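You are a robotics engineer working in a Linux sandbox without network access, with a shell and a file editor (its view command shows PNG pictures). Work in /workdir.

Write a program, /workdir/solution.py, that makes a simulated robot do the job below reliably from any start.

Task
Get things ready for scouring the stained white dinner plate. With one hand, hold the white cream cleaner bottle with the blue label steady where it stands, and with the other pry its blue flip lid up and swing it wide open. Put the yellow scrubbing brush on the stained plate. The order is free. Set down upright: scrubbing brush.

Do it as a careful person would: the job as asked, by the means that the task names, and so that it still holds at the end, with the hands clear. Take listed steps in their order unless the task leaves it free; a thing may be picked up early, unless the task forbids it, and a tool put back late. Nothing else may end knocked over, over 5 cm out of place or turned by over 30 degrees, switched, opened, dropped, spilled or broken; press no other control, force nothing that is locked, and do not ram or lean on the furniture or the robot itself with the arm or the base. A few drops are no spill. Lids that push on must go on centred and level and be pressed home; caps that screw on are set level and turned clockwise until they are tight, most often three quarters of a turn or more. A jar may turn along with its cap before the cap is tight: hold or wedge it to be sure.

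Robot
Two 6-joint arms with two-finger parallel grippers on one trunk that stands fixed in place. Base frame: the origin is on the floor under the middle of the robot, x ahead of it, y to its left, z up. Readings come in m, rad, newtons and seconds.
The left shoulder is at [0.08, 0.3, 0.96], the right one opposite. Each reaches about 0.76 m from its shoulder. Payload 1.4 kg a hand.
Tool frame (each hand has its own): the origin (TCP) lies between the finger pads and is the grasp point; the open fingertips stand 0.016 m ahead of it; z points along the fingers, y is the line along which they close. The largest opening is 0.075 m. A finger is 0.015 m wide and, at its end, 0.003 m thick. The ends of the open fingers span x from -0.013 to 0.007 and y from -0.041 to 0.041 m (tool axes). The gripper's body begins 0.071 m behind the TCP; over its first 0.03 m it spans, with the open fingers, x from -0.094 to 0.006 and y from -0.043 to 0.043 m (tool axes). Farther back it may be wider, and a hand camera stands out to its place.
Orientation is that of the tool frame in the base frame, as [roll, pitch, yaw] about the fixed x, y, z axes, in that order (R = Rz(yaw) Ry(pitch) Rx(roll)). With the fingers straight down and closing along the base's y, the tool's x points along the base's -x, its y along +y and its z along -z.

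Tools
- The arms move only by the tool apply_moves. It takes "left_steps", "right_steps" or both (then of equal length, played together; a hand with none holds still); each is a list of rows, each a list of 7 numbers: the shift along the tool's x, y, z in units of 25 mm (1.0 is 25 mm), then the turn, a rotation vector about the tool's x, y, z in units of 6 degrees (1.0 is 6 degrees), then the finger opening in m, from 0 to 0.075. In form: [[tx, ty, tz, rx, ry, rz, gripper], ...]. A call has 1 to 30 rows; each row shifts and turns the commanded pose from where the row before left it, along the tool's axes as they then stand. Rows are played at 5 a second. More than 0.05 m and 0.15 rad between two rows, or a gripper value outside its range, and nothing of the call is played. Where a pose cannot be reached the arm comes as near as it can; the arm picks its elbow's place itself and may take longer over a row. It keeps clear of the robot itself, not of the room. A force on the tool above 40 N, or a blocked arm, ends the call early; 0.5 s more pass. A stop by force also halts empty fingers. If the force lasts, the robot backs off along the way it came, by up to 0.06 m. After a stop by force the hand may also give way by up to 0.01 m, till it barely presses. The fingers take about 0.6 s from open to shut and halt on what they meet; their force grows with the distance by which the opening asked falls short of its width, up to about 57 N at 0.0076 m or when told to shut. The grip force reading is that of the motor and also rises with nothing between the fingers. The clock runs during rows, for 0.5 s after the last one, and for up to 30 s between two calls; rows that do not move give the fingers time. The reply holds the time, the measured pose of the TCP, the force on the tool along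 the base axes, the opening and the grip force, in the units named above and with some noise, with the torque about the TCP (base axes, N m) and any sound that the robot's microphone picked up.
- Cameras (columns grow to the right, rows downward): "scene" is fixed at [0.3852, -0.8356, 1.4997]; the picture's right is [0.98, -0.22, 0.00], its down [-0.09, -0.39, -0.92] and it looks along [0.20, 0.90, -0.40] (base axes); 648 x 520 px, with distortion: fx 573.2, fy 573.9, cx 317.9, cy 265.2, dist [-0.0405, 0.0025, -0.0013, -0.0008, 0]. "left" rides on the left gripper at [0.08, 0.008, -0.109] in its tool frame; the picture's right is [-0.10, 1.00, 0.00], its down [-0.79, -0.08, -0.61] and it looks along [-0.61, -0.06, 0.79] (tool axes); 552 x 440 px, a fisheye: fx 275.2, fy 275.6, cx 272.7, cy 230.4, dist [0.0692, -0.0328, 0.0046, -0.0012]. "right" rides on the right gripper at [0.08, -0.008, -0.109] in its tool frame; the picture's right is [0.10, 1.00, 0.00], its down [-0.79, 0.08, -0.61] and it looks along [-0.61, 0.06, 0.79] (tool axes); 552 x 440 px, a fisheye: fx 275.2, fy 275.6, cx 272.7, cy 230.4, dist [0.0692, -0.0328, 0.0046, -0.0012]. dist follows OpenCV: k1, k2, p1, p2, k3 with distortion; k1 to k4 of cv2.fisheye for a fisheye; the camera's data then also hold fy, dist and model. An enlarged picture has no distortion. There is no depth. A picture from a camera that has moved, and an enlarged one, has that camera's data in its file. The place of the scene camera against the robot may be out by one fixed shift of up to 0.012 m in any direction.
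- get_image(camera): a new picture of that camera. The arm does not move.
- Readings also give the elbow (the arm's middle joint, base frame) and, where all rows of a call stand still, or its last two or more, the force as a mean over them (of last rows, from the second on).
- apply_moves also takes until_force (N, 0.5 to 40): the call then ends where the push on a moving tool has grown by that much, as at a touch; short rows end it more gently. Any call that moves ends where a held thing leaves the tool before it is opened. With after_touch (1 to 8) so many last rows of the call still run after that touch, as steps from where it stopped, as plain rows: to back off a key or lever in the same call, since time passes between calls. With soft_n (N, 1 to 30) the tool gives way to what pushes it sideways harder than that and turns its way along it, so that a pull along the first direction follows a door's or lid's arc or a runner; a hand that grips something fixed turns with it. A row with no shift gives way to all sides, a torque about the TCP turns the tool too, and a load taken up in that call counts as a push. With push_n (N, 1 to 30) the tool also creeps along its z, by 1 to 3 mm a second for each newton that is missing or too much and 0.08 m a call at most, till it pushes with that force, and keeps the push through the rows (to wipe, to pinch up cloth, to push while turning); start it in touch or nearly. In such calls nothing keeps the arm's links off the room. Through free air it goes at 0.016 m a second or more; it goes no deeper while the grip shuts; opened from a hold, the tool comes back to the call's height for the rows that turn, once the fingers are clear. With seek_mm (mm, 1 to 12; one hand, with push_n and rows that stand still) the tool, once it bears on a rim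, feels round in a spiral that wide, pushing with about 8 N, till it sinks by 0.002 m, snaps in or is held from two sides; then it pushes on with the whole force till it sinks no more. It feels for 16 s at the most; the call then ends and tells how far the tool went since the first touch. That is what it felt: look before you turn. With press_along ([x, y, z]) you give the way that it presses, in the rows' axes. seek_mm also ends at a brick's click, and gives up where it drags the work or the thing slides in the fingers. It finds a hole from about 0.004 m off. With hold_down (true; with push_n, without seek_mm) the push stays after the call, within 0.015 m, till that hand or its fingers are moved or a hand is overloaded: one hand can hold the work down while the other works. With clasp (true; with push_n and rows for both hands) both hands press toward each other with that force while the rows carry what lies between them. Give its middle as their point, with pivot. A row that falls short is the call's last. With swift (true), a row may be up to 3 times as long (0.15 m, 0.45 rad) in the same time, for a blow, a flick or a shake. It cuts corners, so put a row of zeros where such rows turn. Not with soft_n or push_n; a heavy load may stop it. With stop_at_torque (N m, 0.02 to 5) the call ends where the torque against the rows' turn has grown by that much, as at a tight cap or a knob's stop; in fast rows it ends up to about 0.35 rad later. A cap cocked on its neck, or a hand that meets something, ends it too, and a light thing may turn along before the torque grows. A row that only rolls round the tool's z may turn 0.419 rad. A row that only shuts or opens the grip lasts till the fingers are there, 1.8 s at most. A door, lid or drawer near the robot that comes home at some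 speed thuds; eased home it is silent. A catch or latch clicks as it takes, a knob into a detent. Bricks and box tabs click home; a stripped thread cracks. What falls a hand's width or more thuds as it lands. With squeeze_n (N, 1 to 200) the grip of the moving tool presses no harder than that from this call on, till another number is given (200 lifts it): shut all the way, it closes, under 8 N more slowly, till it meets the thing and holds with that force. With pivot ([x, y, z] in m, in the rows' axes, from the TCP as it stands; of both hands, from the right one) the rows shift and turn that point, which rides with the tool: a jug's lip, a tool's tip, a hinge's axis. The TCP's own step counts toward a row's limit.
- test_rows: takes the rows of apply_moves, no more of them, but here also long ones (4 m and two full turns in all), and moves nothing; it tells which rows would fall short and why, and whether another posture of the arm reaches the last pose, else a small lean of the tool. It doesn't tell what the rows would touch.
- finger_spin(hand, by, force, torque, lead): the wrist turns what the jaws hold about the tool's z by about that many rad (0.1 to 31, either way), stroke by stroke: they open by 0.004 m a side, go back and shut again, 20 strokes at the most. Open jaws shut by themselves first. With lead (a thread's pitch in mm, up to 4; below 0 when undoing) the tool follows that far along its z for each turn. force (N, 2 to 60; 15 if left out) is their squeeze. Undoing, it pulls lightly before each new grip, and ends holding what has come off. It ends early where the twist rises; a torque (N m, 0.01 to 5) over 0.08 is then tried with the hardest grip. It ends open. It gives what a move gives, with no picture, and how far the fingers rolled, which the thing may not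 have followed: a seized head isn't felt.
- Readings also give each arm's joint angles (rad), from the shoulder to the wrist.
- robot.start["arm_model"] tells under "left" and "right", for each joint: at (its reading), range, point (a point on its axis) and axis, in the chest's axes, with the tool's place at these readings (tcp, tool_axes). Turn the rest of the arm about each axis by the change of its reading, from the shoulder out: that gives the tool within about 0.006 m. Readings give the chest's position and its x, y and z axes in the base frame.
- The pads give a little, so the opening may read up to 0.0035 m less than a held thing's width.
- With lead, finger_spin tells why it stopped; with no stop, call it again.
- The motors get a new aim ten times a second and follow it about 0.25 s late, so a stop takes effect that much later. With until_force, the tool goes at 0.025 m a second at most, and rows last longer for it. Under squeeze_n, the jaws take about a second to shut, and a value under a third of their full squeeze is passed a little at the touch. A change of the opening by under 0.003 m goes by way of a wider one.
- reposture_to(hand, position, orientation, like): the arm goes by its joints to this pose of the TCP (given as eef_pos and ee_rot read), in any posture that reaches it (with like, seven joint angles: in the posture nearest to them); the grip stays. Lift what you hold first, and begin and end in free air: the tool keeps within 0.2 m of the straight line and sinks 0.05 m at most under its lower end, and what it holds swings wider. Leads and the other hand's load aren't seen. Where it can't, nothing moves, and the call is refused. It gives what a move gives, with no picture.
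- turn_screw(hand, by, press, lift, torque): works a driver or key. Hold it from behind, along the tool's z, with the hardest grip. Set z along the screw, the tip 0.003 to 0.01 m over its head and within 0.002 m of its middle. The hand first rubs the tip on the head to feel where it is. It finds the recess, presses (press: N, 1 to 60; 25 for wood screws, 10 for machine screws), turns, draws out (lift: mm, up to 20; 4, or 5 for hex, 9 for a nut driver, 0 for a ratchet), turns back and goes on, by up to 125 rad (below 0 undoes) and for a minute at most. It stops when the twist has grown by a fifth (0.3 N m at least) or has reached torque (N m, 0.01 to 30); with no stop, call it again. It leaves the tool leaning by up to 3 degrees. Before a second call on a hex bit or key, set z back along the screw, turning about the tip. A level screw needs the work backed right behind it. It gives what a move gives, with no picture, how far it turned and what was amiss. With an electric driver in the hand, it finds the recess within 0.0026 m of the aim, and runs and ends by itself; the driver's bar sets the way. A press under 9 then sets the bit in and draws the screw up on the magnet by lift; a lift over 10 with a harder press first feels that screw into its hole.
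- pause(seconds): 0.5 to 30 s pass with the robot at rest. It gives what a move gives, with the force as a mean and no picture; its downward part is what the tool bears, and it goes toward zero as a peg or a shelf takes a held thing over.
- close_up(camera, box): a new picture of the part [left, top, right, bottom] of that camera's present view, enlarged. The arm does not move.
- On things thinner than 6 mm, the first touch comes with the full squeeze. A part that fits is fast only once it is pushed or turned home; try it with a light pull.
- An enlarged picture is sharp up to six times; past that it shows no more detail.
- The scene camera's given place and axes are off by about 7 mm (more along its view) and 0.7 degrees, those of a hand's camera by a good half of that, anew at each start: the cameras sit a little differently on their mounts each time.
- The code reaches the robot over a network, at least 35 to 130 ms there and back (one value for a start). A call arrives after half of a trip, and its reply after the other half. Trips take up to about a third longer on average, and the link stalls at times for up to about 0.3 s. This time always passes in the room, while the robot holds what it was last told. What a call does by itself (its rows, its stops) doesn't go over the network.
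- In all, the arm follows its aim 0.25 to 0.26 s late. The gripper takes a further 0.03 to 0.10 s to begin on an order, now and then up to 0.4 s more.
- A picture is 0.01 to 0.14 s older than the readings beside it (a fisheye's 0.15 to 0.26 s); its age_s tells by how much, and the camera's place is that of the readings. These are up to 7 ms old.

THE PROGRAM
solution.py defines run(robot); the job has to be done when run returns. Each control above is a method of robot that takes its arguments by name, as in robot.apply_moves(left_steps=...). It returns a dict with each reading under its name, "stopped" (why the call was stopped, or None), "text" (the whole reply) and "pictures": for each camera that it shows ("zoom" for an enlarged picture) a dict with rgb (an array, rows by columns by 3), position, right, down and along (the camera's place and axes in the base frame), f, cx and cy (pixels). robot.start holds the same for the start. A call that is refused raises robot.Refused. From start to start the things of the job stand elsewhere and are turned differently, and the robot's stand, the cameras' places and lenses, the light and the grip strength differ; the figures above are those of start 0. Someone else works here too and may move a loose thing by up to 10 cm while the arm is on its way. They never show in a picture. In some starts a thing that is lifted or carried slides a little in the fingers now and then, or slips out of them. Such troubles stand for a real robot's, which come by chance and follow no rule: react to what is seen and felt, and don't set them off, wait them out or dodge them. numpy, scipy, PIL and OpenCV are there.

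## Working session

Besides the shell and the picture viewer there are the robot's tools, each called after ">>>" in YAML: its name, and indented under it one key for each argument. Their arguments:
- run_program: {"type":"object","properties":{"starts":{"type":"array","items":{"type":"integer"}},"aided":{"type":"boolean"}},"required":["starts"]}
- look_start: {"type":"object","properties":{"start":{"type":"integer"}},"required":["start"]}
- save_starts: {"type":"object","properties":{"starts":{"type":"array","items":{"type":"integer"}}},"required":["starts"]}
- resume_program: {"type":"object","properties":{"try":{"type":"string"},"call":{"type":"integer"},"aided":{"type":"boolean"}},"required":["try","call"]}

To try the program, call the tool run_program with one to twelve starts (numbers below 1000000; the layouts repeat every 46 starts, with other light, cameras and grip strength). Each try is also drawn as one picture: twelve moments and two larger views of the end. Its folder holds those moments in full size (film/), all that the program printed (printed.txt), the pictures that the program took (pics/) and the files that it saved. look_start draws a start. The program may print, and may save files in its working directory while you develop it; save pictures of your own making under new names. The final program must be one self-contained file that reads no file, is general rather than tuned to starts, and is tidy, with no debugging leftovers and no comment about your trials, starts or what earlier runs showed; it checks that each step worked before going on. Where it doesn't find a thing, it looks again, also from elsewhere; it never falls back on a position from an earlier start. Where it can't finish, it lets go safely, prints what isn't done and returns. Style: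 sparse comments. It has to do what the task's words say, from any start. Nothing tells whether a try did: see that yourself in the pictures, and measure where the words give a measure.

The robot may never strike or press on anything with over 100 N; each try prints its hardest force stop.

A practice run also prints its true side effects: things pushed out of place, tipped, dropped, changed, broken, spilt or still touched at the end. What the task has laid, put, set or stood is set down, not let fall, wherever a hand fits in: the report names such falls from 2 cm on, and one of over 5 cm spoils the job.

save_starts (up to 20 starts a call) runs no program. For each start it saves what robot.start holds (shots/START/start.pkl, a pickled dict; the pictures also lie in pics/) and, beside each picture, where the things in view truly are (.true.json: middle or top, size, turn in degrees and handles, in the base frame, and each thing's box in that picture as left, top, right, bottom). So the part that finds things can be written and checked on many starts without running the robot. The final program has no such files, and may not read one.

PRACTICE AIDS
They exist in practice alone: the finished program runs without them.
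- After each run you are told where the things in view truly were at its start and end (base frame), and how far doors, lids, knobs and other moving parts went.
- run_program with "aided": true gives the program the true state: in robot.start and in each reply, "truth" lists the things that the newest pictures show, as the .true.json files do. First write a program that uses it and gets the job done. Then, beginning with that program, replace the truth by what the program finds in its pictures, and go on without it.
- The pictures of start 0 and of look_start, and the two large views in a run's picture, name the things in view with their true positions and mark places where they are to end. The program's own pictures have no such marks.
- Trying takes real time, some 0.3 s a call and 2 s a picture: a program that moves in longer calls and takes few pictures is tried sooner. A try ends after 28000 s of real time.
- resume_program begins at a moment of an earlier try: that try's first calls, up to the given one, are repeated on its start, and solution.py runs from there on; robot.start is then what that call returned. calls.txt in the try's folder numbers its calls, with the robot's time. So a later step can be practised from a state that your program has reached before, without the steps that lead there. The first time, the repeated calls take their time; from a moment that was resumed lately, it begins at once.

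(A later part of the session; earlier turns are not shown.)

```bash
cd /workdir && ls && python dev/sum.py 032 27 && wc -l src/*.py
```

```text
__pycache__
dev
pics
runs
shots
solution.py
src
src_v1
start0
27(27) |brush 5.5 -1 h176 t20 r-12 J26 |brush inf * the brush or the plate is out of reach |brush inf * the brush or the plate is out of reach |brush inf * the brush or the plate is out of reach |brush inf * the brush or the plate is out of reach |brush inf * the brush or the plate is out of reach |brush inf * the brush or the plate is out of reach |hold 30.0 |hold 30.0 |hold 30.0 |hold 15.8 -1 h108 t-26 r0 z-34 J45 |hold 24.4 -1 h108 t-26 r0 z-34 J38 0/0 J39 53Caq0.0 21/22 * the left hand does not see the lid S23/22 |hold 25.7 -1 h108 t-26 r0 z-34 J38 21/22 68Caq0.0 21/22 * the left hand does not see the lid S22/22 |hold 29.2 -1 h108 t-26 r0 z-34 J38 25/22 J40 43/44 42/44 J40 56/64 J40 !c327   ["left : row 10 (row 10: the arm can't take that pose from this posture; short by 0.004 m and 0.035 r"] 72/75 73/75 J35 99/95 98/95 J34 109/110 J34 !c351   ["left : row 11 (row 11: the arm can't take that pose from this posture; short by 0.004 m and 0.035 r"] 117/118 118/118 J36 94Caq0.0 139/127 * the left hand does not see the lid S123/127 J45 S125/127 * Not done: the brush does not stand on the plate.
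  419 src/1_vision.py
  221 src/2_plan.py
  394 src/3_robot.py
 1034 total
```

```bash
cd /workdir && cat src/1_vision.py
```

```text
"""Sets the scrubbing brush on the stained plate, then holds the cream cleaner and opens its flip lid."""
import copy
from itertools import product

import cv2
import numpy as np
from numpy.linalg import inv, norm
from scipy.ndimage import gaussian_filter1d, map_coordinates
from scipy.spatial.distance import cdist
from scipy.spatial.transform import Rotation

X, Y, Z = np.eye(3)
COUNTER = 0.90


def unit(v):
    return v / (norm(v, axis=-1, keepdims=True) + 1e-12)


def wrap(degrees):
    return (degrees + 180) % 360 - 180


def azimuth(v):
    return np.degrees(np.arctan2(v[1], v[0]))


def shift(offset):
    T = np.tile(np.eye(4), np.shape(offset)[:-1] + (1, 1))
    T[..., :3, 3] = offset
    return T


def spin(axis, degrees):
    T = np.tile(np.eye(4), np.shape(degrees) + (1, 1))
    turns = np.multiply.outer(np.radians(np.ravel(degrees)), axis)
    T[..., :3, :3] = Rotation.from_rotvec(turns).as_matrix().reshape(np.shape(degrees) + (3, 3))
    return T


def along(axis, lengths):
    return shift(np.multiply.outer(lengths, axis))


def apply(T, points):
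    return np.atleast_2d(points) @ np.swapaxes(T[..., :3, :3], -1, -2) + T[..., None, :3, 3]


def carried(T, balls):
    centres = apply(T, balls[:, :3])
    return np.concatenate([centres, np.broadcast_to(balls[:, 3:], centres.shape[:-1] + (1,))], -1)


def frame(x):
    """Pose of a thing from its parameters: position, lean about the base's x and y, yaw (degrees)."""
    return shift(x[:3]) @ spin(x[3] * X + x[4] * Y, 1) @ spin(Z, x[5])


def parameters(T):
    lean = np.degrees(np.cross(Z, T[:3, 2]))
    return np.r_[T[:3, 3], lean[:2], azimuth((spin(lean, -1) @ T)[:3, 0])]


# ---------------------------------------------------------------- pictures

class View:
    def __init__(self, picture, offset=0.0):
        self.rgb = cv2.GaussianBlur(picture["rgb"].astype(np.float32), (0, 0), 0.8)
        self.size = np.array(self.rgb.shape[1::-1])
        self.pos = np.array(picture["position"], float) + offset
        u, _, v = np.linalg.svd(np.array([picture["right"], picture["down"], picture["along"]], float))
        self.axes = u @ v
        self.f = np.array([picture["f"], picture.get("fy", picture["f"])])
        self.c = np.array([picture["cx"], picture["cy"]])
        self.fisheye = picture.get("model") == "fisheye"
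        self.k = list(picture.get("dist", []))[:4 if self.fisheye else 2]
        self.clear = np.ones(self.rgb.shape[:2], np.float32)

    def hide(self, balls, target):
        """Leaves out the pixels covered by those of the balls that are nearer than the target."""
        for centre, radius in zip(balls[:, :3], balls[:, 3]):
            if radius < (centre - self.pos) @ self.axes[2] and norm(centre - self.pos) < norm(target - self.pos):
                cv2.circle(self.clear, self.project(centre).astype(int).tolist(), int(radius * self.scale(centre)), 0, -1)
        return self

    def moved(self, T):
        view = copy.copy(self)
        view.pos, view.axes = apply(T, self.pos)[0], self.axes @ T[:3, :3].T
        return view

    def gain(self, t):
        return np.polyval(self.k[::-1] + [1], np.minimum(t * t, 2.5))

    def project(self, points):
        d = (points - self.pos) @ self.axes.T
        r = np.hypot(d[..., 0], d[..., 1]) + 1e-12
        t = np.arctan2(r, d[..., 2]) if self.fisheye else r / np.maximum(d[..., 2], 0.01)
        return d[..., :2] * (t * self.gain(t) / r)[..., None] * self.f + self.c

    def ray(self, uv):
        m = (uv - self.c) / self.f
        t = r = norm(m, axis=-1, keepdims=True) + 1e-12
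        for _ in range(8):
            t = r / self.gain(t)
        t = t if self.fisheye else np.arctan(t)
        return np.concatenate([m / r * np.sin(t), np.cos(t)], -1) @ self.axes

    def scale(self, point):
        """Pixels per metre at a point."""
        side = unit(np.cross(point - self.pos, self.axes[1]))
        return norm(self.project(point + 1e-3 * side) - self.project(point)) * 1e3

    def inside(self, uv, margin=0):
        return np.all((uv >= margin) & (uv <= self.size - 1 - margin), -1)

    def box(self, points, margin):
        """Left, top, right and bottom of the pixels within a margin (m) of the points."""
        uv, r = self.project(np.atleast_2d(points)), max(margin * self.scale(np.atleast_2d(points).mean(0)), 12)
        return np.r_[np.clip(uv.min(0) - r, 0, self.size - 24), np.clip(uv.max(0) + r, 24, self.size)].astype(int).tolist()


def sample(image, uv):
    if image.ndim == 3:
        return np.stack([sample(image[..., k], uv) for k in range(image.shape[2])], -1)
    return map_coordinates(image, [uv[..., 1], uv[..., 0]], order=1, mode="nearest")


def ramp(x, low, high):
    return np.clip((x - low) / (high - low), 0, 1)


def blue(rgb):
    r, b = np.maximum(rgb[..., 0], 0.75 * rgb[..., 1]), rgb[..., 2]
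    grey = (abs(b - r) < 0.15 * r) & (r > 50)
    if grey.any():
        b = b * np.median(r[grey] / b[grey])
    return ramp((b - r) / (b + r + 30), 0.05, 0.17)


def yellow(rgb):
    r, g, b = rgb[..., 0], rgb[..., 1], rgb[..., 2]
    warm = np.minimum(r, g)
    return ramp((warm - b) / (warm + b + 40), 0.10, 0.24) * ramp(r / (g + 1), 0.82, 0.92) * ramp(warm, 35, 60)


def china(rgb):
    """White, or the yellow of a brush that stands on it."""
    low, high = rgb.min(-1), rgb.max(-1)
    white = ramp(low / np.percentile(low[::4, ::4], 98), 0.35, 0.6) * ramp(low / (high + 1), 0.55, 0.7)
    return np.maximum(white, 0.6 * yellow(rgb))


class Silhouette:
    """A thing's coloured convex parts in a picture, less the blinds that hide them."""

    def __init__(self, view, thing, x):
        parts, blinds = thing.visible(apply(inv(frame(x)), view.pos)[0])
        self.view, self.vertices = view, np.vstack(parts + blinds)
        self.blind = np.arange(len(parts + blinds)) >= len(parts)
        self.points = thing.placed(x, self.vertices)
        self.uv = np.clip(view.project(self.points), -9000, 9000).astype(np.float32)
        ends = np.cumsum([0] + [len(part) for part in parts + blinds])
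        self.hulls = [a + cv2.convexHull(self.uv[a:b], returnPoints=False)[:, 0] for a, b in zip(ends, ends[1:])]

    def mask(self, size):
        mask = np.zeros(2 * size[::-1], np.uint8)
        for hull, blind in zip(self.hulls, self.blind):
            corners = (self.uv[hull] + 0.5) * 2 * size / self.view.size - 0.5
            cv2.fillConvexPoly(mask, np.round(corners * 16).astype(np.int32), 0 if blind else 255, shift=4)
        return cv2.resize(mask, tuple(size), interpolation=cv2.INTER_AREA).astype(np.float32) / 255

    def outline(self, gap):
        """Samples along the edge, a gap (m) apart, each as two vertices, the share of the second and the outward normal."""
        i, j = np.hstack(self.hulls), np.hstack([np.roll(hull, -1) for hull in self.hulls])
        owner = np.repeat(np.arange(len(self.hulls)), [len(hull) for hull in self.hulls])
        edge = self.uv[j] - self.uv[i]
        length = norm(self.points[j] - self.points[i], axis=1) + 1e-9
        run = np.cumsum(length)
        at = np.arange(gap / 2, run[-1], gap)
        e = np.searchsorted(run, at)
        share, normal = np.c_[1 - (run[e] - at) / length[e]], unit(edge[e, ::-1] * [1, -1])
        probe = self.view.project(self.points[i[e]] * (1 - share) + self.points[j[e]] * share) + 0.3 * normal
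        q = probe[:, None] - self.uv[i]
        firsts = np.searchsorted(owner, np.arange(len(self.hulls)))
        within = np.minimum.reduceat(edge[:, 0] * q[..., 1] - edge[:, 1] * q[..., 0], firsts, 1) > 0
        blind = self.blind[owner[e]]
        keep = (within.any(1) == blind) & ~within[:, self.blind].any(1)
        keep &= self.view.inside(probe, 4) & (sample(self.view.clear, probe) > 0.5)
        return i[e][keep], j[e][keep], share[keep], np.where(blind[:, None], -normal, normal)[keep]


def search(view, tone, thing, guesses, radius):
    """Slides the silhouette of each guess over the picture; gives (overlap, parameters), the best first."""
    found, maps = [], {}
    for x in guesses:
        middle = apply(frame(x), thing.middle)[0]
        px = view.scale(middle)
        step = max(1, int(px * thing.grain))
        size, r = view.size // step, int(radius * px / step) + 1
        if step not in maps:
            maps[step] = [cv2.resize(m, tuple(size), interpolation=cv2.INTER_AREA) for m in (tone * view.clear, 1 - view.clear)]
        mask = Silhouette(view, thing, x).mask(size)
        if mask.sum() < 20:
            continue
        u, v, w, h = cv2.boundingRect((mask > 0).astype(np.uint8))
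        rim = int(0.02 * px / step) + 1
        mask = np.pad(mask[v:v + h, u:u + w], rim)
        around = cv2.dilate(mask, np.ones((2 * rim + 1, 2 * rim + 1))) - mask
        shown, hidden = (np.pad(m, r + rim)[v:v + h + 2 * (r + rim), u:u + w + 2 * (r + rim)] for m in maps[step])
        inner, outer, lost = (cv2.matchTemplate(*pair, cv2.TM_CCORR) for pair in ((shown, mask), (shown, around), (hidden, mask)))
        _, overlap, _, at = cv2.minMaxLoc(inner / (mask.sum() + outer - 0.8 * lost))
        ray = view.ray(view.project(middle) + (np.array(at) - r) * view.size / size)
        moved = view.pos + ray * norm(middle - view.pos) - middle
        found.append((overlap, np.r_[x[:3] + moved, x[3:]]))
    return sorted(found, key=lambda item: -item[0])


def fit(view, tone, thing, prior, spread, reaches, start=None):
    """Pulls the silhouette onto the picture's edges; gives the share of it that matches and the parameters."""
    x, spread, match = np.array(prior if start is None else start, float), np.array(spread, float), 0.0
    px = view.scale(apply(frame(x), thing.middle)[0])
    for reach in np.maximum(np.array(reaches) * px, 2.5):
        shape = Silhouette(view, thing, x)
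        i, j, share, normal = shape.outline(thing.grain)
        if len(i) < 12:
            return 0.0, x

        def pixels(y):
            points = thing.placed(y, shape.vertices)
            return view.project(points[i] * (1 - share) + points[j] * share)

        uv = pixels(x)
        t, dt = np.linspace(-2 * reach, 2 * reach, 41, retstep=True)
        line = uv[:, None] + t[:, None] * normal[:, None]
        if reach > max(0.0025 * px, 2.5):
            edge = np.maximum(-gaussian_filter1d(sample(tone, line), 1.2, axis=1, order=1), 0)
        else:
            slope = gaussian_filter1d(np.sqrt(sample(view.rgb, line) + 4), 1.2, axis=1, order=1)
            slope = norm(slope, axis=2) / dt
            sides = sample(tone, uv[:, None] + np.c_[[-2, -1, 1, 2]] * (0.001 * px + 1.5) * normal[:, None])
            edge = slope / (slope + 0.5) * ramp(sides[:, :2].max(1) - sides[:, 2:].min(1), 0, 0.4)[:, None]
        k = np.argmax((edge * np.exp(-0.3 * (t / reach) ** 2))[:, 1:-1], 1) + 1
        a, b, c = (edge[np.arange(len(k)), k + d] for d in (-1, 0, 1))
        offset = t[k] + dt * np.clip(0.5 * (a - c) / (a - 2 * b + c - 1e-9), -1, 1)
        weight = ramp(b / (np.percentile(b, 75) + 1e-6), 0.15, 0.6)
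        jac = np.stack([((pixels(x + 0.01 * d) - uv) * normal).sum(1) * 100 for d in np.diag(spread)], 1)
        noise, move = max(0.8, reach / 4), np.zeros(len(x))
        for n in range(8):
            miss = (offset - jac @ move) / noise / (1 + 3 / (1 + n))
            weighted = jac.T * weight / (1 + miss ** 2) ** 2 / noise ** 2 * min(1, 60 / len(i))
            move = np.linalg.solve(weighted @ jac + np.eye(len(x)), weighted @ offset + (prior - x) / spread)
        x = x + move * spread
        match = np.mean((weight > 0) & (abs(offset - jac @ move) < 1 + 0.0004 * px))
    return match, x


# ---------------------------------------------------------------- the things, as convex parts

def ring(radius, z, n=40):
    a = np.linspace(0, 2 * np.pi, n, endpoint=False)
    return np.column_stack([np.column_stack([np.cos(a), np.sin(a)]) * radius, np.full(n, z)])


class Thing:
    farthest, foot = 1.0, 0.0

    def visible(self, eye):
        return self.parts, []

    def placed(self, x, vertices):
        return apply(frame(x), vertices)

    def corners(self, x):
        return self.placed(x, np.vstack(self.parts))

    def solid(self, x):
        return carried(frame(x), self.balls)


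class Plate(Thing):
    name, colour, middle, grain, yaws = "plate", staticmethod(china), 0.02 * Z, 0.005, [0]
    parts = [np.vstack([ring(0.135, 0.024), ring(0.135, 0.021), ring(0.08, 0.0)])]
    balls = np.array([[*p, 0.014] for p in np.vstack([ring(0.122, 0.012, 36), ring(0.095, 0.006, 24)])])


class Brush(Thing):
    """Its x runs along the handle toward the point; the origin lies under its middle."""
    name, colour, middle, grain = "brush", staticmethod(yellow), 0.05 * Z, 0.003
    yaws = range(0, 360, 15)
    bar = np.array([-0.0096, 0, 0.0743])
    balls = np.array([[x, 0, z, r] for x in np.linspace(-0.055, 0.05, 5) for z, r in ((0.025, 0.032), (0.066, 0.019))])

    def __init__(self):
        plan = np.array([[-81.6, 17], [-76.6, 23.2], [37.6, 31.6], [53.6, 28.6], [78.6, 8.3], [81.6, 4]])
        plan = np.vstack([plan, plan * [1, -1]])
        inner = plan - 2.4 * unit(plan * [0.2, 1])
        layers = ((inner, 23.3), (plan, 25.7), (plan, 33.3), (inner, 35.7))
        block = np.vstack([np.column_stack([edge, np.full(len(edge), z)]) for edge, z in layers])
        path = np.array([[-65.7, 35.7], [-66.7, 59.9], [-61.5, 70], [-51.7, 74.3],
                         [32.5, 74.3], [42.3, 70], [49.9, 59.9], [54.3, 35.7]])
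        way = unit(np.diff(path, axis=0))
        way = unit(np.vstack([way[:1], way[1:] + way[:-1], way[-1:]]))
        c, s = ring(1, 0, 12).T[:2]
        cuts = [np.column_stack([p[0] - 9.7 * d[1] * c, 14.4 * s, p[1] + 9.7 * d[0] * c]) for p, d in zip(path, way)]
        self.parts = [part / 1000 for part in [block] + [np.vstack(pair) for pair in zip(cuts, cuts[1:])]]


class Cap(Thing):
    """The origin is the middle of the seam and the lid's tab faces -y. A seventh parameter is the lid's angle."""
    name, colour, middle, grain = "lid", staticmethod(blue), 0.01 * Z, 0.001
    hinge = np.array([0, 0.020, 0.002])
    lid = np.vstack([ring(0.01955, 0), ring(0.01955, 0.0085), ring(0.019, 0.0099), ring(0.0176, 0.0105)])
    tab = np.array(list(product((-0.006, 0.006), (-0.018, -0.0235), (0.003, 0.005))))
    parts = [lid, tab, np.vstack([ring(0.01955, 0), ring(0.01955, -0.0137)])]
    neck = np.vstack([ring(0.0168, -0.0137), ring(0.0175, -0.03)])
    shoulder = np.vstack([ring(0.017, -0.018), ring([0.0325, 0.0225], -0.042), ring([0.039, 0.0245], -0.056)])

    def swing(self, degrees):
        return shift(self.hinge) @ spin(X, -degrees) @ shift(-self.hinge)

    def visible(self, eye):
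        return self.parts[:3], [self.neck, self.shoulder] if eye[2] < -0.0137 else []

    def placed(self, x, vertices):
        n = len(self.lid) + len(self.tab)
        return super().placed(x, np.vstack([apply(self.swing(x[6]), vertices[:n]), vertices[n:]]))


class Bottle(Cap):
    """The cap with the blue of the front and back labels."""
    name, middle, grain, yaws, farthest = "bottle", -0.08 * Z, 0.002, range(0, 360, 15), 0.85
    foot = 0.205
    balls = np.array([[x, 0, z, 0.025] for x in (-0.017, 0.017) for z in np.linspace(-0.185, -0.06, 6)]
                     + [[0, 0, -0.035, 0.027], [0, 0, -0.003, 0.023]])

    def __init__(self):
        self.parts, self.normals = list(Cap.parts), []
        for side, half, top, bottom in ((-1, 0.0378, -0.071, -0.186), (1, 0.0345, -0.089, -0.180)):
            xs = half * np.array([-1, -0.91, -0.75, -0.45, 0, 0.45, 0.75, 0.91, 1])
            edge = np.column_stack([xs, side * 0.0234 * (1 - abs(xs / 0.04) ** 2.6) ** (1 / 2.6), 0 * xs])
            for k, (a, b) in enumerate(zip(edge, edge[1:])):
                solid = side < 0 or k in (0, 7)
                for band in [(top, bottom)] if solid else [(top, top - 0.01), (bottom + 0.003, bottom)]:
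                    self.parts.append(np.array([p + z * Z for p in (a, b) for z in band]))
                    self.normals.append(side * unit(np.cross(Z, b - a)))

    def visible(self, eye):
        cap, blinds = super().visible(eye)
        labels = [part for part, normal in zip(self.parts[3:], self.normals) if unit(eye - part[0]) @ normal > 0.03]
        return cap + labels, blinds[:1]


PLATE, BRUSH, BOTTLE, CAP = Plate(), Brush(), Bottle(), Cap()


def standing(thing, xy, yaw=0.0):
    return np.array([*xy[:2], COUNTER + thing.foot, 0, 0, yaw] + [0] * (thing is BOTTLE))


def turned(x, yaws):
    return [np.r_[x[:5], yaw, x[6:]] for yaw in yaws]


def candidates(view, thing):
    """Places on the counter where the thing may stand, the likeliest first."""
    tone, guesses, places = thing.colour(view.rgb), [], []
    for xy in product(np.arange(0.35, 0.96, 0.1), np.arange(-0.75, 0.56, 0.1)):
        x = standing(thing, xy)
        middle = x[:3] + thing.middle
        left, top, right, bottom = view.box(middle, 0.05)
        ahead = unit(middle - view.pos) @ view.axes[2] > 0.5
        if ahead and view.inside(view.project(middle)) and tone[top:bottom, left:right].max() > 0.7:
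            guesses += turned(x, thing.yaws[::3])
    for overlap, x in search(view, tone, thing, guesses, 0.06):
        ray = x[:3] + thing.middle - view.pos
        x[:3] += ray * (standing(thing, x)[2] - x[2]) / min(ray[2], -0.05)
        fresh = all(norm(x[:2] - other[:2]) > 0.1 for other in places)
        if overlap > 0.15 and fresh and norm(x[:2]) < thing.farthest:
            places.append(x)
    return places[:3]


def locate(view, thing, guesses, radius, spread):
    """Best fit near the guesses: its quality, from 0 to 1, and its parameters."""
    tone, best = thing.colour(view.rgb), (0.0, guesses[0])
    for _, x in search(view, tone, thing, guesses, radius)[:5]:
        prior = np.r_[guesses[0][:5], x[5:]]
        match, x = fit(view, tone, thing, prior, spread[:len(x)], [0.008, 0.006, 0.004, 0.003, 0.002, 0.001], x)
        for overlap, _ in search(view, tone, thing, [x], 0):
            best = max(best, (np.sqrt(match * overlap), x), key=lambda item: item[0])
    return best


def locate_lid(view, x, angles):
    """Fits the cap at each of the lid's angles; those near x's own are preferred."""
    fits = [locate(view, CAP, [np.r_[x[:6], angle]], 0.012, [0.008] * 3 + [1.5, 1.5, 2, 2 if angle > 8 else 0.2])
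            for angle in angles]
    return max(fits, key=lambda item: item[0] - 0.002 * abs(item[1][6] - x[6]))


FINGERTIPS = np.array([[0.0045, -0.0392, 0.015], [0.0045, 0.0392, 0.015]])


def mount_error(view):
    """The shift of a hand's camera that puts the open fingertips where they are seen; all in the tool frame."""
    grey, across, known = view.rgb.mean(2), [], []
    for tip in FINGERTIPS:
        r = int(0.014 * view.scale(tip))
        left, top = np.maximum(view.project(tip).astype(int) - r, 0)
        patch = grey[top:top + 2 * r, left:left + 2 * r]
        _, labels = cv2.connectedComponents((patch < 0.55 * np.percentile(patch[:r // 2], 25)).astype(np.uint8))
        v, u = np.nonzero(labels == np.bincount(labels[-1], minlength=2)[1:].argmax() + 1)
        if len(v) < 100 or v.min() == 0:
            return None
        ray = view.ray(np.array([left + u[v < v.min() + r / 12].mean(), top + v.min()]))
        across.append(np.eye(3) - np.outer(ray, ray))
        known.append(across[-1] @ (tip - view.pos))
    error, residual = np.linalg.lstsq(np.vstack(across), np.hstack(known), rcond=None)[:2]
    return error if residual[0] < 0.002 ** 2 and norm(error) < 0.025 else None
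```

```bash
cd /workdir && cat src/2_plan.py
```

```text
# ---------------------------------------------------------------- arms and plans

UPPER, FORE, WRIST, BEND = 0.264, 0.2521, 0.074, 13.8
TCP = np.array([0.0435, 0, 0.1666])
LOWEST, HIGHEST = np.array([-147, -88, 0, -88, -88, -118]), np.array([147, 118, 175, 88, 88, 118])
OPEN, STANDOFF = 0.075, 0.09


def tool(heading, tilt):
    """Fingers toward the heading, tilted down, closing level."""
    return spin(Z, heading) @ spin(Y, 90 + np.asarray(tilt))


def trunk(side):
    return np.array([0.06, 0.3 * side, 0.96])


def posture(side, T):
    """Joint angles (degrees) for tool poses, and how much (m) the arm has in hand there."""
    x, y, z = (T[..., :3, k] for k in range(3))
    w = apply(T, -TCP)[..., 0, :] - trunk(side)
    out = unit(w * [1, 1, 0])
    pitch = (np.arctan2((z * out).sum(-1), z[..., 2]) + 1) % (2 * np.pi) - 1
    r, h = (w * out).sum(-1) - 0.02 - WRIST * np.sin(pitch), w[..., 2] - WRIST * np.cos(pitch)
    elbow = np.arccos(np.clip((r * r + h * h - UPPER ** 2 - FORE ** 2) / (2 * UPPER * FORE), -1, 1))
    lean = np.arctan2(r, h) - np.arctan2(FORE * np.sin(elbow), UPPER + FORE * np.cos(elbow))
    axis = out * np.cos(pitch)[..., None] - Z * np.sin(pitch)[..., None]
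    swivel = np.arcsin(np.clip((z * np.cross(Z, out)).sum(-1), -1, 1))
    roll = np.arctan2(-(y * axis).sum(-1), (x * axis).sum(-1))
    q = np.stack([np.arctan2(w[..., 1], w[..., 0]), lean, elbow, pitch - lean - elbow, swivel, roll], -1)
    q = np.degrees(q) + [0, 0, BEND, -BEND, 0, 0]
    return q, np.minimum(UPPER + FORE - np.hypot(r, h), 0.002 * np.minimum(q - LOWEST, HIGHEST - q).min(-1))


def links(side, q):
    """Frames of the forearm, the wrist and the tool."""
    q = np.moveaxis(q, -1, 0)
    shoulder = shift(trunk(side)) @ spin(Z, q[0]) @ shift(0.02 * X) @ spin(Y, q[1])
    forearm = shoulder @ shift(UPPER * Z) @ spin(Y, q[2] - BEND)
    wrist = forearm @ shift(FORE * Z) @ spin(Y, q[3] + BEND) @ shift(WRIST * Z)
    return forearm, wrist, wrist @ spin(X, -q[4]) @ spin(Z, q[5]) @ shift(TCP)


FOREARM = np.array([[0, 0, z, 0.045] for z in np.linspace(0, FORE, 5)])
MOTORS = np.array([[0, 0, 0, 0.038], [-0.07, 0, 0, 0.04]])
PALM = np.array([[x, y, -0.086, 0.019] for x in (-0.077, -0.044, -0.011) for y in (-0.03, 0, 0.03)]
                + [[-0.0435, 0, -0.125, 0.033], [0.08, 0, -0.109, 0.022], [0.05, 0, -0.115, 0.012], [0.02, 0, -0.115, 0.014]])
SIGHTLINE = np.linspace([0.07, 0, -0.095, 0], [0.015, 0, -0.02, 0], 8)
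FINGER = [(0.009, 0.006, 1), (-0.012, 0.008, 2), (-0.036, 0.012, 3), (-0.06, 0.015, 4)]


def limbs(side, q, opening=None):
    """Balls that fill an arm; without an opening, the fingers are left out."""
    fingers = [[0.005 - r - 0.8 * (0.009 - z) * k / max(n - 1, 1), s * (opening / 2 + r), z, r]
               for z, r, n in FINGER for k in range(n) for s in (-1, 1) if opening is not None]
    shapes = FOREARM, MOTORS, np.vstack([PALM] + fingers)
    return np.concatenate([carried(T, balls) for T, balls in zip(links(side, q), shapes)], -2)


def gap(balls, others):
    flat = balls.reshape(-1, 4)
    nearest = (cdist(flat[:, :3], others[:, :3]) - others[:, 3]).min(1) - flat[:, 3]
    return nearest.reshape(balls.shape[:-1]).min(-1)


def unease(room, wanted):
    """No cost with the wanted room to spare, 1 with a third of it, and steeply more below."""
    return (np.maximum(1 - room / wanted, 0) * 1.5) ** 2 + 2000 * np.maximum(0.004 - room, 0)


def strain(side, T, opening, obstacles, target=None):
    """Cost of tool poses. The fingers alone may touch the target."""
    q, slack = posture(side, T)
    cost, near = unease(slack, 0.03), slack > -0.01
    cost = np.where(near, cost, cost + 100)
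    if near.any():
        body = limbs(side, q[near], opening)
        cost[near] += unease((body[..., 2] - body[..., 3]).min(-1) - COUNTER, 0.025)
        cost[near] += unease(gap(body, obstacles), 0.035)
        if target is not None:
            cost[near] += unease(gap(body[:, :len(FOREARM) + len(MOTORS) + len(PALM)], target), 0.015)
    return cost


def grid(*values):
    return np.array(list(product(*values)), float).T


def route(side, start, goal, opening, obstacles):
    """Tool poses along the cheapest of many two-leg paths of the joints."""
    a, b = posture(side, np.stack([start, goal]))[0]
    detours = np.random.default_rng(0).normal(size=(150, 6)) * [15, 20, 20, 20, 10, 0] * np.c_[np.linspace(0, 1.5, 150)]
    via, t = ((a + b) / 2 + detours)[:, None], np.c_[np.linspace(0, 1, 11)[1:]]
    q = np.concatenate([a + (via - a) * t, via + (b - via) * t], 1)
    body, poses = limbs(side, q, opening), links(side, q)[2]
    cost = unease(gap(body, obstacles), 0.08) + unease((body[..., 2] - body[..., 3]).min(-1) - COUNTER, 0.05)
    cost += unease(0.002 * np.minimum(q - LOWEST - [0, 0, BEND, 0, 0, 0], HIGHEST - q).min(-1), 0.02)
    cost += unease(poses[..., 0, 3] - 0.15, 0.05) + unease(1.45 - body[..., 2].max(-1), 0.05)
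    return poses[np.argmin(cost.mean(1) + 0.003 * norm(detours, axis=1))]


def reachable(side, T):
    return shift(max(0.003 - posture(side, T)[1], 0) * unit(trunk(side) - T[:3, 3])) @ T


def difference(a, b):
    """Shift and turn (degrees) from pose a to pose b, in a's axes."""
    d = inv(a) @ b
    return d[:3, 3], np.degrees(Rotation.from_matrix(d[:3, :3]).as_rotvec())


def backed(T, distance, rise=0.0):
    """The pose drawn back along the fingers, but never downward."""
    return shift(rise * Z - distance * unit(np.minimum(T[..., :3, 2], [1, 1, 0]))) @ T


def plan_carry(brush, spots, extra, obstacles):
    """Gives (cost, side, grip in the brush's frame, the spot to set it on)."""
    end, roll, tilt, offset = grid((0, 180), range(-36, 37, 12), (16, 20, 25, 30, 37, 45, 55, 68), (0, 0.016, 0.032))
    grips = shift(BRUSH.bar) @ spin(Z, end) @ along(-X, offset) @ spin(X, roll) @ shift(-0.004 * Z) @ tool(0, tilt)
    picks, plans = frame(brush) @ grips, [(np.inf,)]
    for side in (1, -1):
        cost = 20 * offset + abs(tilt - 37) / 60 + (roll / 20) ** 2
        cost += strain(side, picks, 0.06, obstacles[side], BRUSH.solid(brush))
        cost += 0.5 * strain(side, backed(picks, STANDOFF, 0.02), 0.06, obstacles[side])
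        for k in np.flatnonzero(cost < min(20, cost.min() + 8)):
            drops = [backed(spots @ grips[k], 0, rise) for rise in (0, 0.04)]
            total = cost[k] + extra + 0.5 * sum(strain(side, drop, 0.03, obstacles[side]) for drop in drops)
            plans.append((total.min(), side, grips[k], spots[total.argmin()]))
    return min(plans, key=lambda plan: plan[0])


def plan_brush(brush, plate, obstacles):
    """The carry to the plate or, where no grip suits both ends, to a spot that turns the brush toward it."""
    side = 1 if norm(plate[:3] - trunk(1)) < norm(plate[:3] - trunk(-1)) else -1
    swing, end, short = grid(range(-30, 31, 10), (0, 180), (0, 0.01, 0.02, 0.03, 0.04))
    goals = shift([*plate[:2], COUNTER + 0.011]) @ spin(Z, azimuth(plate[:3] - trunk(side)))
    goals, extra = goals @ along(-X, short) @ spin(Z, swing + end), (short / 0.025) ** 2 + abs(swing) / 100
    best = plan_carry(brush, goals, extra, obstacles)
    if best[0] < 8:
        return best
    spots = [standing(BRUSH, brush[:2] + [dx, dy], brush[5] + turn)
             for dx, dy, turn in product((0, -0.06), (0, -0.07, 0.07), range(-90, 91, 30)) if turn and brush[0] + dx > 0.44]
    extras = [3 + 10 * norm(spot[:2] - brush[:2]) + unease(gap(BRUSH.solid(spot), obstacles[side]), 0.05)
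              + plan_carry(spot, goals[swing == 0], extra[swing == 0], obstacles)[0] for spot in spots]
    if spots:
        best = min(best, plan_carry(brush, np.stack([frame(spot) for spot in spots]), np.array(extras), obstacles), key=lambda plan: plan[0])
    return best


def pinches(angle, heading, tilt, height=0.0025):
    """Tool poses, in the bottle's frame, that take the lid by its sides; a shut one just above the seam."""
    if angle < 15:
        return CAP.swing(angle) @ shift(height * Z) @ tool(heading, tilt) @ shift([-0.0055, 0, -0.004])
    return shift(apply(CAP.swing(angle), 0.005 * Z)[0] + 0.002 * Z) @ tool(heading, tilt) @ shift(-0.002 * Z)


def plan_stroke(side, bottle, obstacles, holder):
    """Gives (cost, heading and tilt in the bottle's frame, the degrees to swing)."""
    obstacles = np.vstack([obstacles, holder + [0, 0, 0, 0.008]])
    facing, skew, tilt = grid((90, -90), range(-40, 41, 8), range(-30, 61, 6))
    start, plans = pinches(bottle[6], facing + skew, tilt), []
    cost = (skew / 25) ** 2 + strain(side, frame(bottle) @ start, 0.06, obstacles, BOTTLE.solid(bottle))
    cost += 0.3 * strain(side, backed(frame(bottle) @ start, STANDOFF, 0.02), 0.06, obstacles)
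    sightline = carried(frame(bottle) @ start, SIGHTLINE)
    cost += unease(np.maximum(gap(sightline, holder) + 0.02, 0.004), 0.04) * (4 if bottle[6] < 15 else 1)
    worst = 0
    for turn in (12, 24, 36):
        ends = frame(bottle) @ CAP.swing(turn) @ start
        worst = np.maximum(worst, strain(side, ends, 0.04, obstacles, BOTTLE.solid(bottle)))
        middle = tilt + np.sign(facing) * turn / 2
        total = cost + worst + ((middle - 10) / 40) ** 2 + (36 / turn - 1) * (2 if bottle[6] < 15 else 1)
        k = total.argmin()
        plans.append((total[k], facing[k] + skew[k], tilt[k], turn))
    return min(plans)


def bottle_grips():
    """Tool poses in the bottle's frame and their costs: across its flat body or, from any side, round its shoulder."""
    end, skew, tilt, height, depth = grid((0, 180), range(-21, 22, 7), (4, 12, 20), (-0.11, -0.09), (0.002, 0.016))
    body = along(Z, height) @ tool(end + skew, tilt) @ along(-Z, depth)
    costs = (skew / 12) ** 2 + 30 * depth * (1 + abs(skew) / 4) + abs(tilt - 12) / 40
    heading, tilt, depth = grid(range(0, 360, 12), (-26, -18, -10), (0.002, 0.008))
    shoulder = shift(-0.03 * Z) @ tool(heading, tilt) @ along(-Z, depth)
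    return np.vstack([body, shoulder]), np.r_[costs, 4 + 60 * depth]


GRIPS, GRIP_COSTS = bottle_grips()


def grip_costs(side, bottle, obstacles):
    holds = frame(bottle) @ GRIPS
    cost = GRIP_COSTS + strain(side, holds, 0.06, obstacles, BOTTLE.solid(bottle))
    return cost + 0.5 * strain(side, backed(holds, STANDOFF, 0.02), OPEN, obstacles)


def plan_hold(bottle, obstacles):
    """Gives (cost, side, grip) of the hold that leaves the other hand the most room at the lid."""
    best = 30, None, None
    for side in (1, -1):
        cost = grip_costs(side, bottle, obstacles)
        for k in np.argsort(cost)[:40]:
            total, holder = cost[k], limbs(side, posture(side, frame(bottle) @ GRIPS[k])[0], 0.05)
            for angle, weight in ((0, 1), (112, 0.5), (60, 0.5)):
                if total < best[0]:
                    total += weight * plan_stroke(-side, np.r_[bottle[:6], angle], obstacles, holder)[0]
            if total < best[0]:
                best = total, side, GRIPS[k]
    return best


def nearest_reachable(bottle, obstacles):
    """The place nearest to the bottle's own where both hands can work on it."""
    far = max((1, -1), key=lambda side: norm(bottle[:3] - trunk(side)))
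    for distance in (0.02, 0.03, 0.04, 0.06, 0.08, 0.11, 0.14):
        x = np.r_[bottle[:2] + distance * unit((trunk(far) - bottle[:3])[:2]), bottle[2:]]
        if plan_hold(x, obstacles)[0] < 20:
            return x
    return None
```

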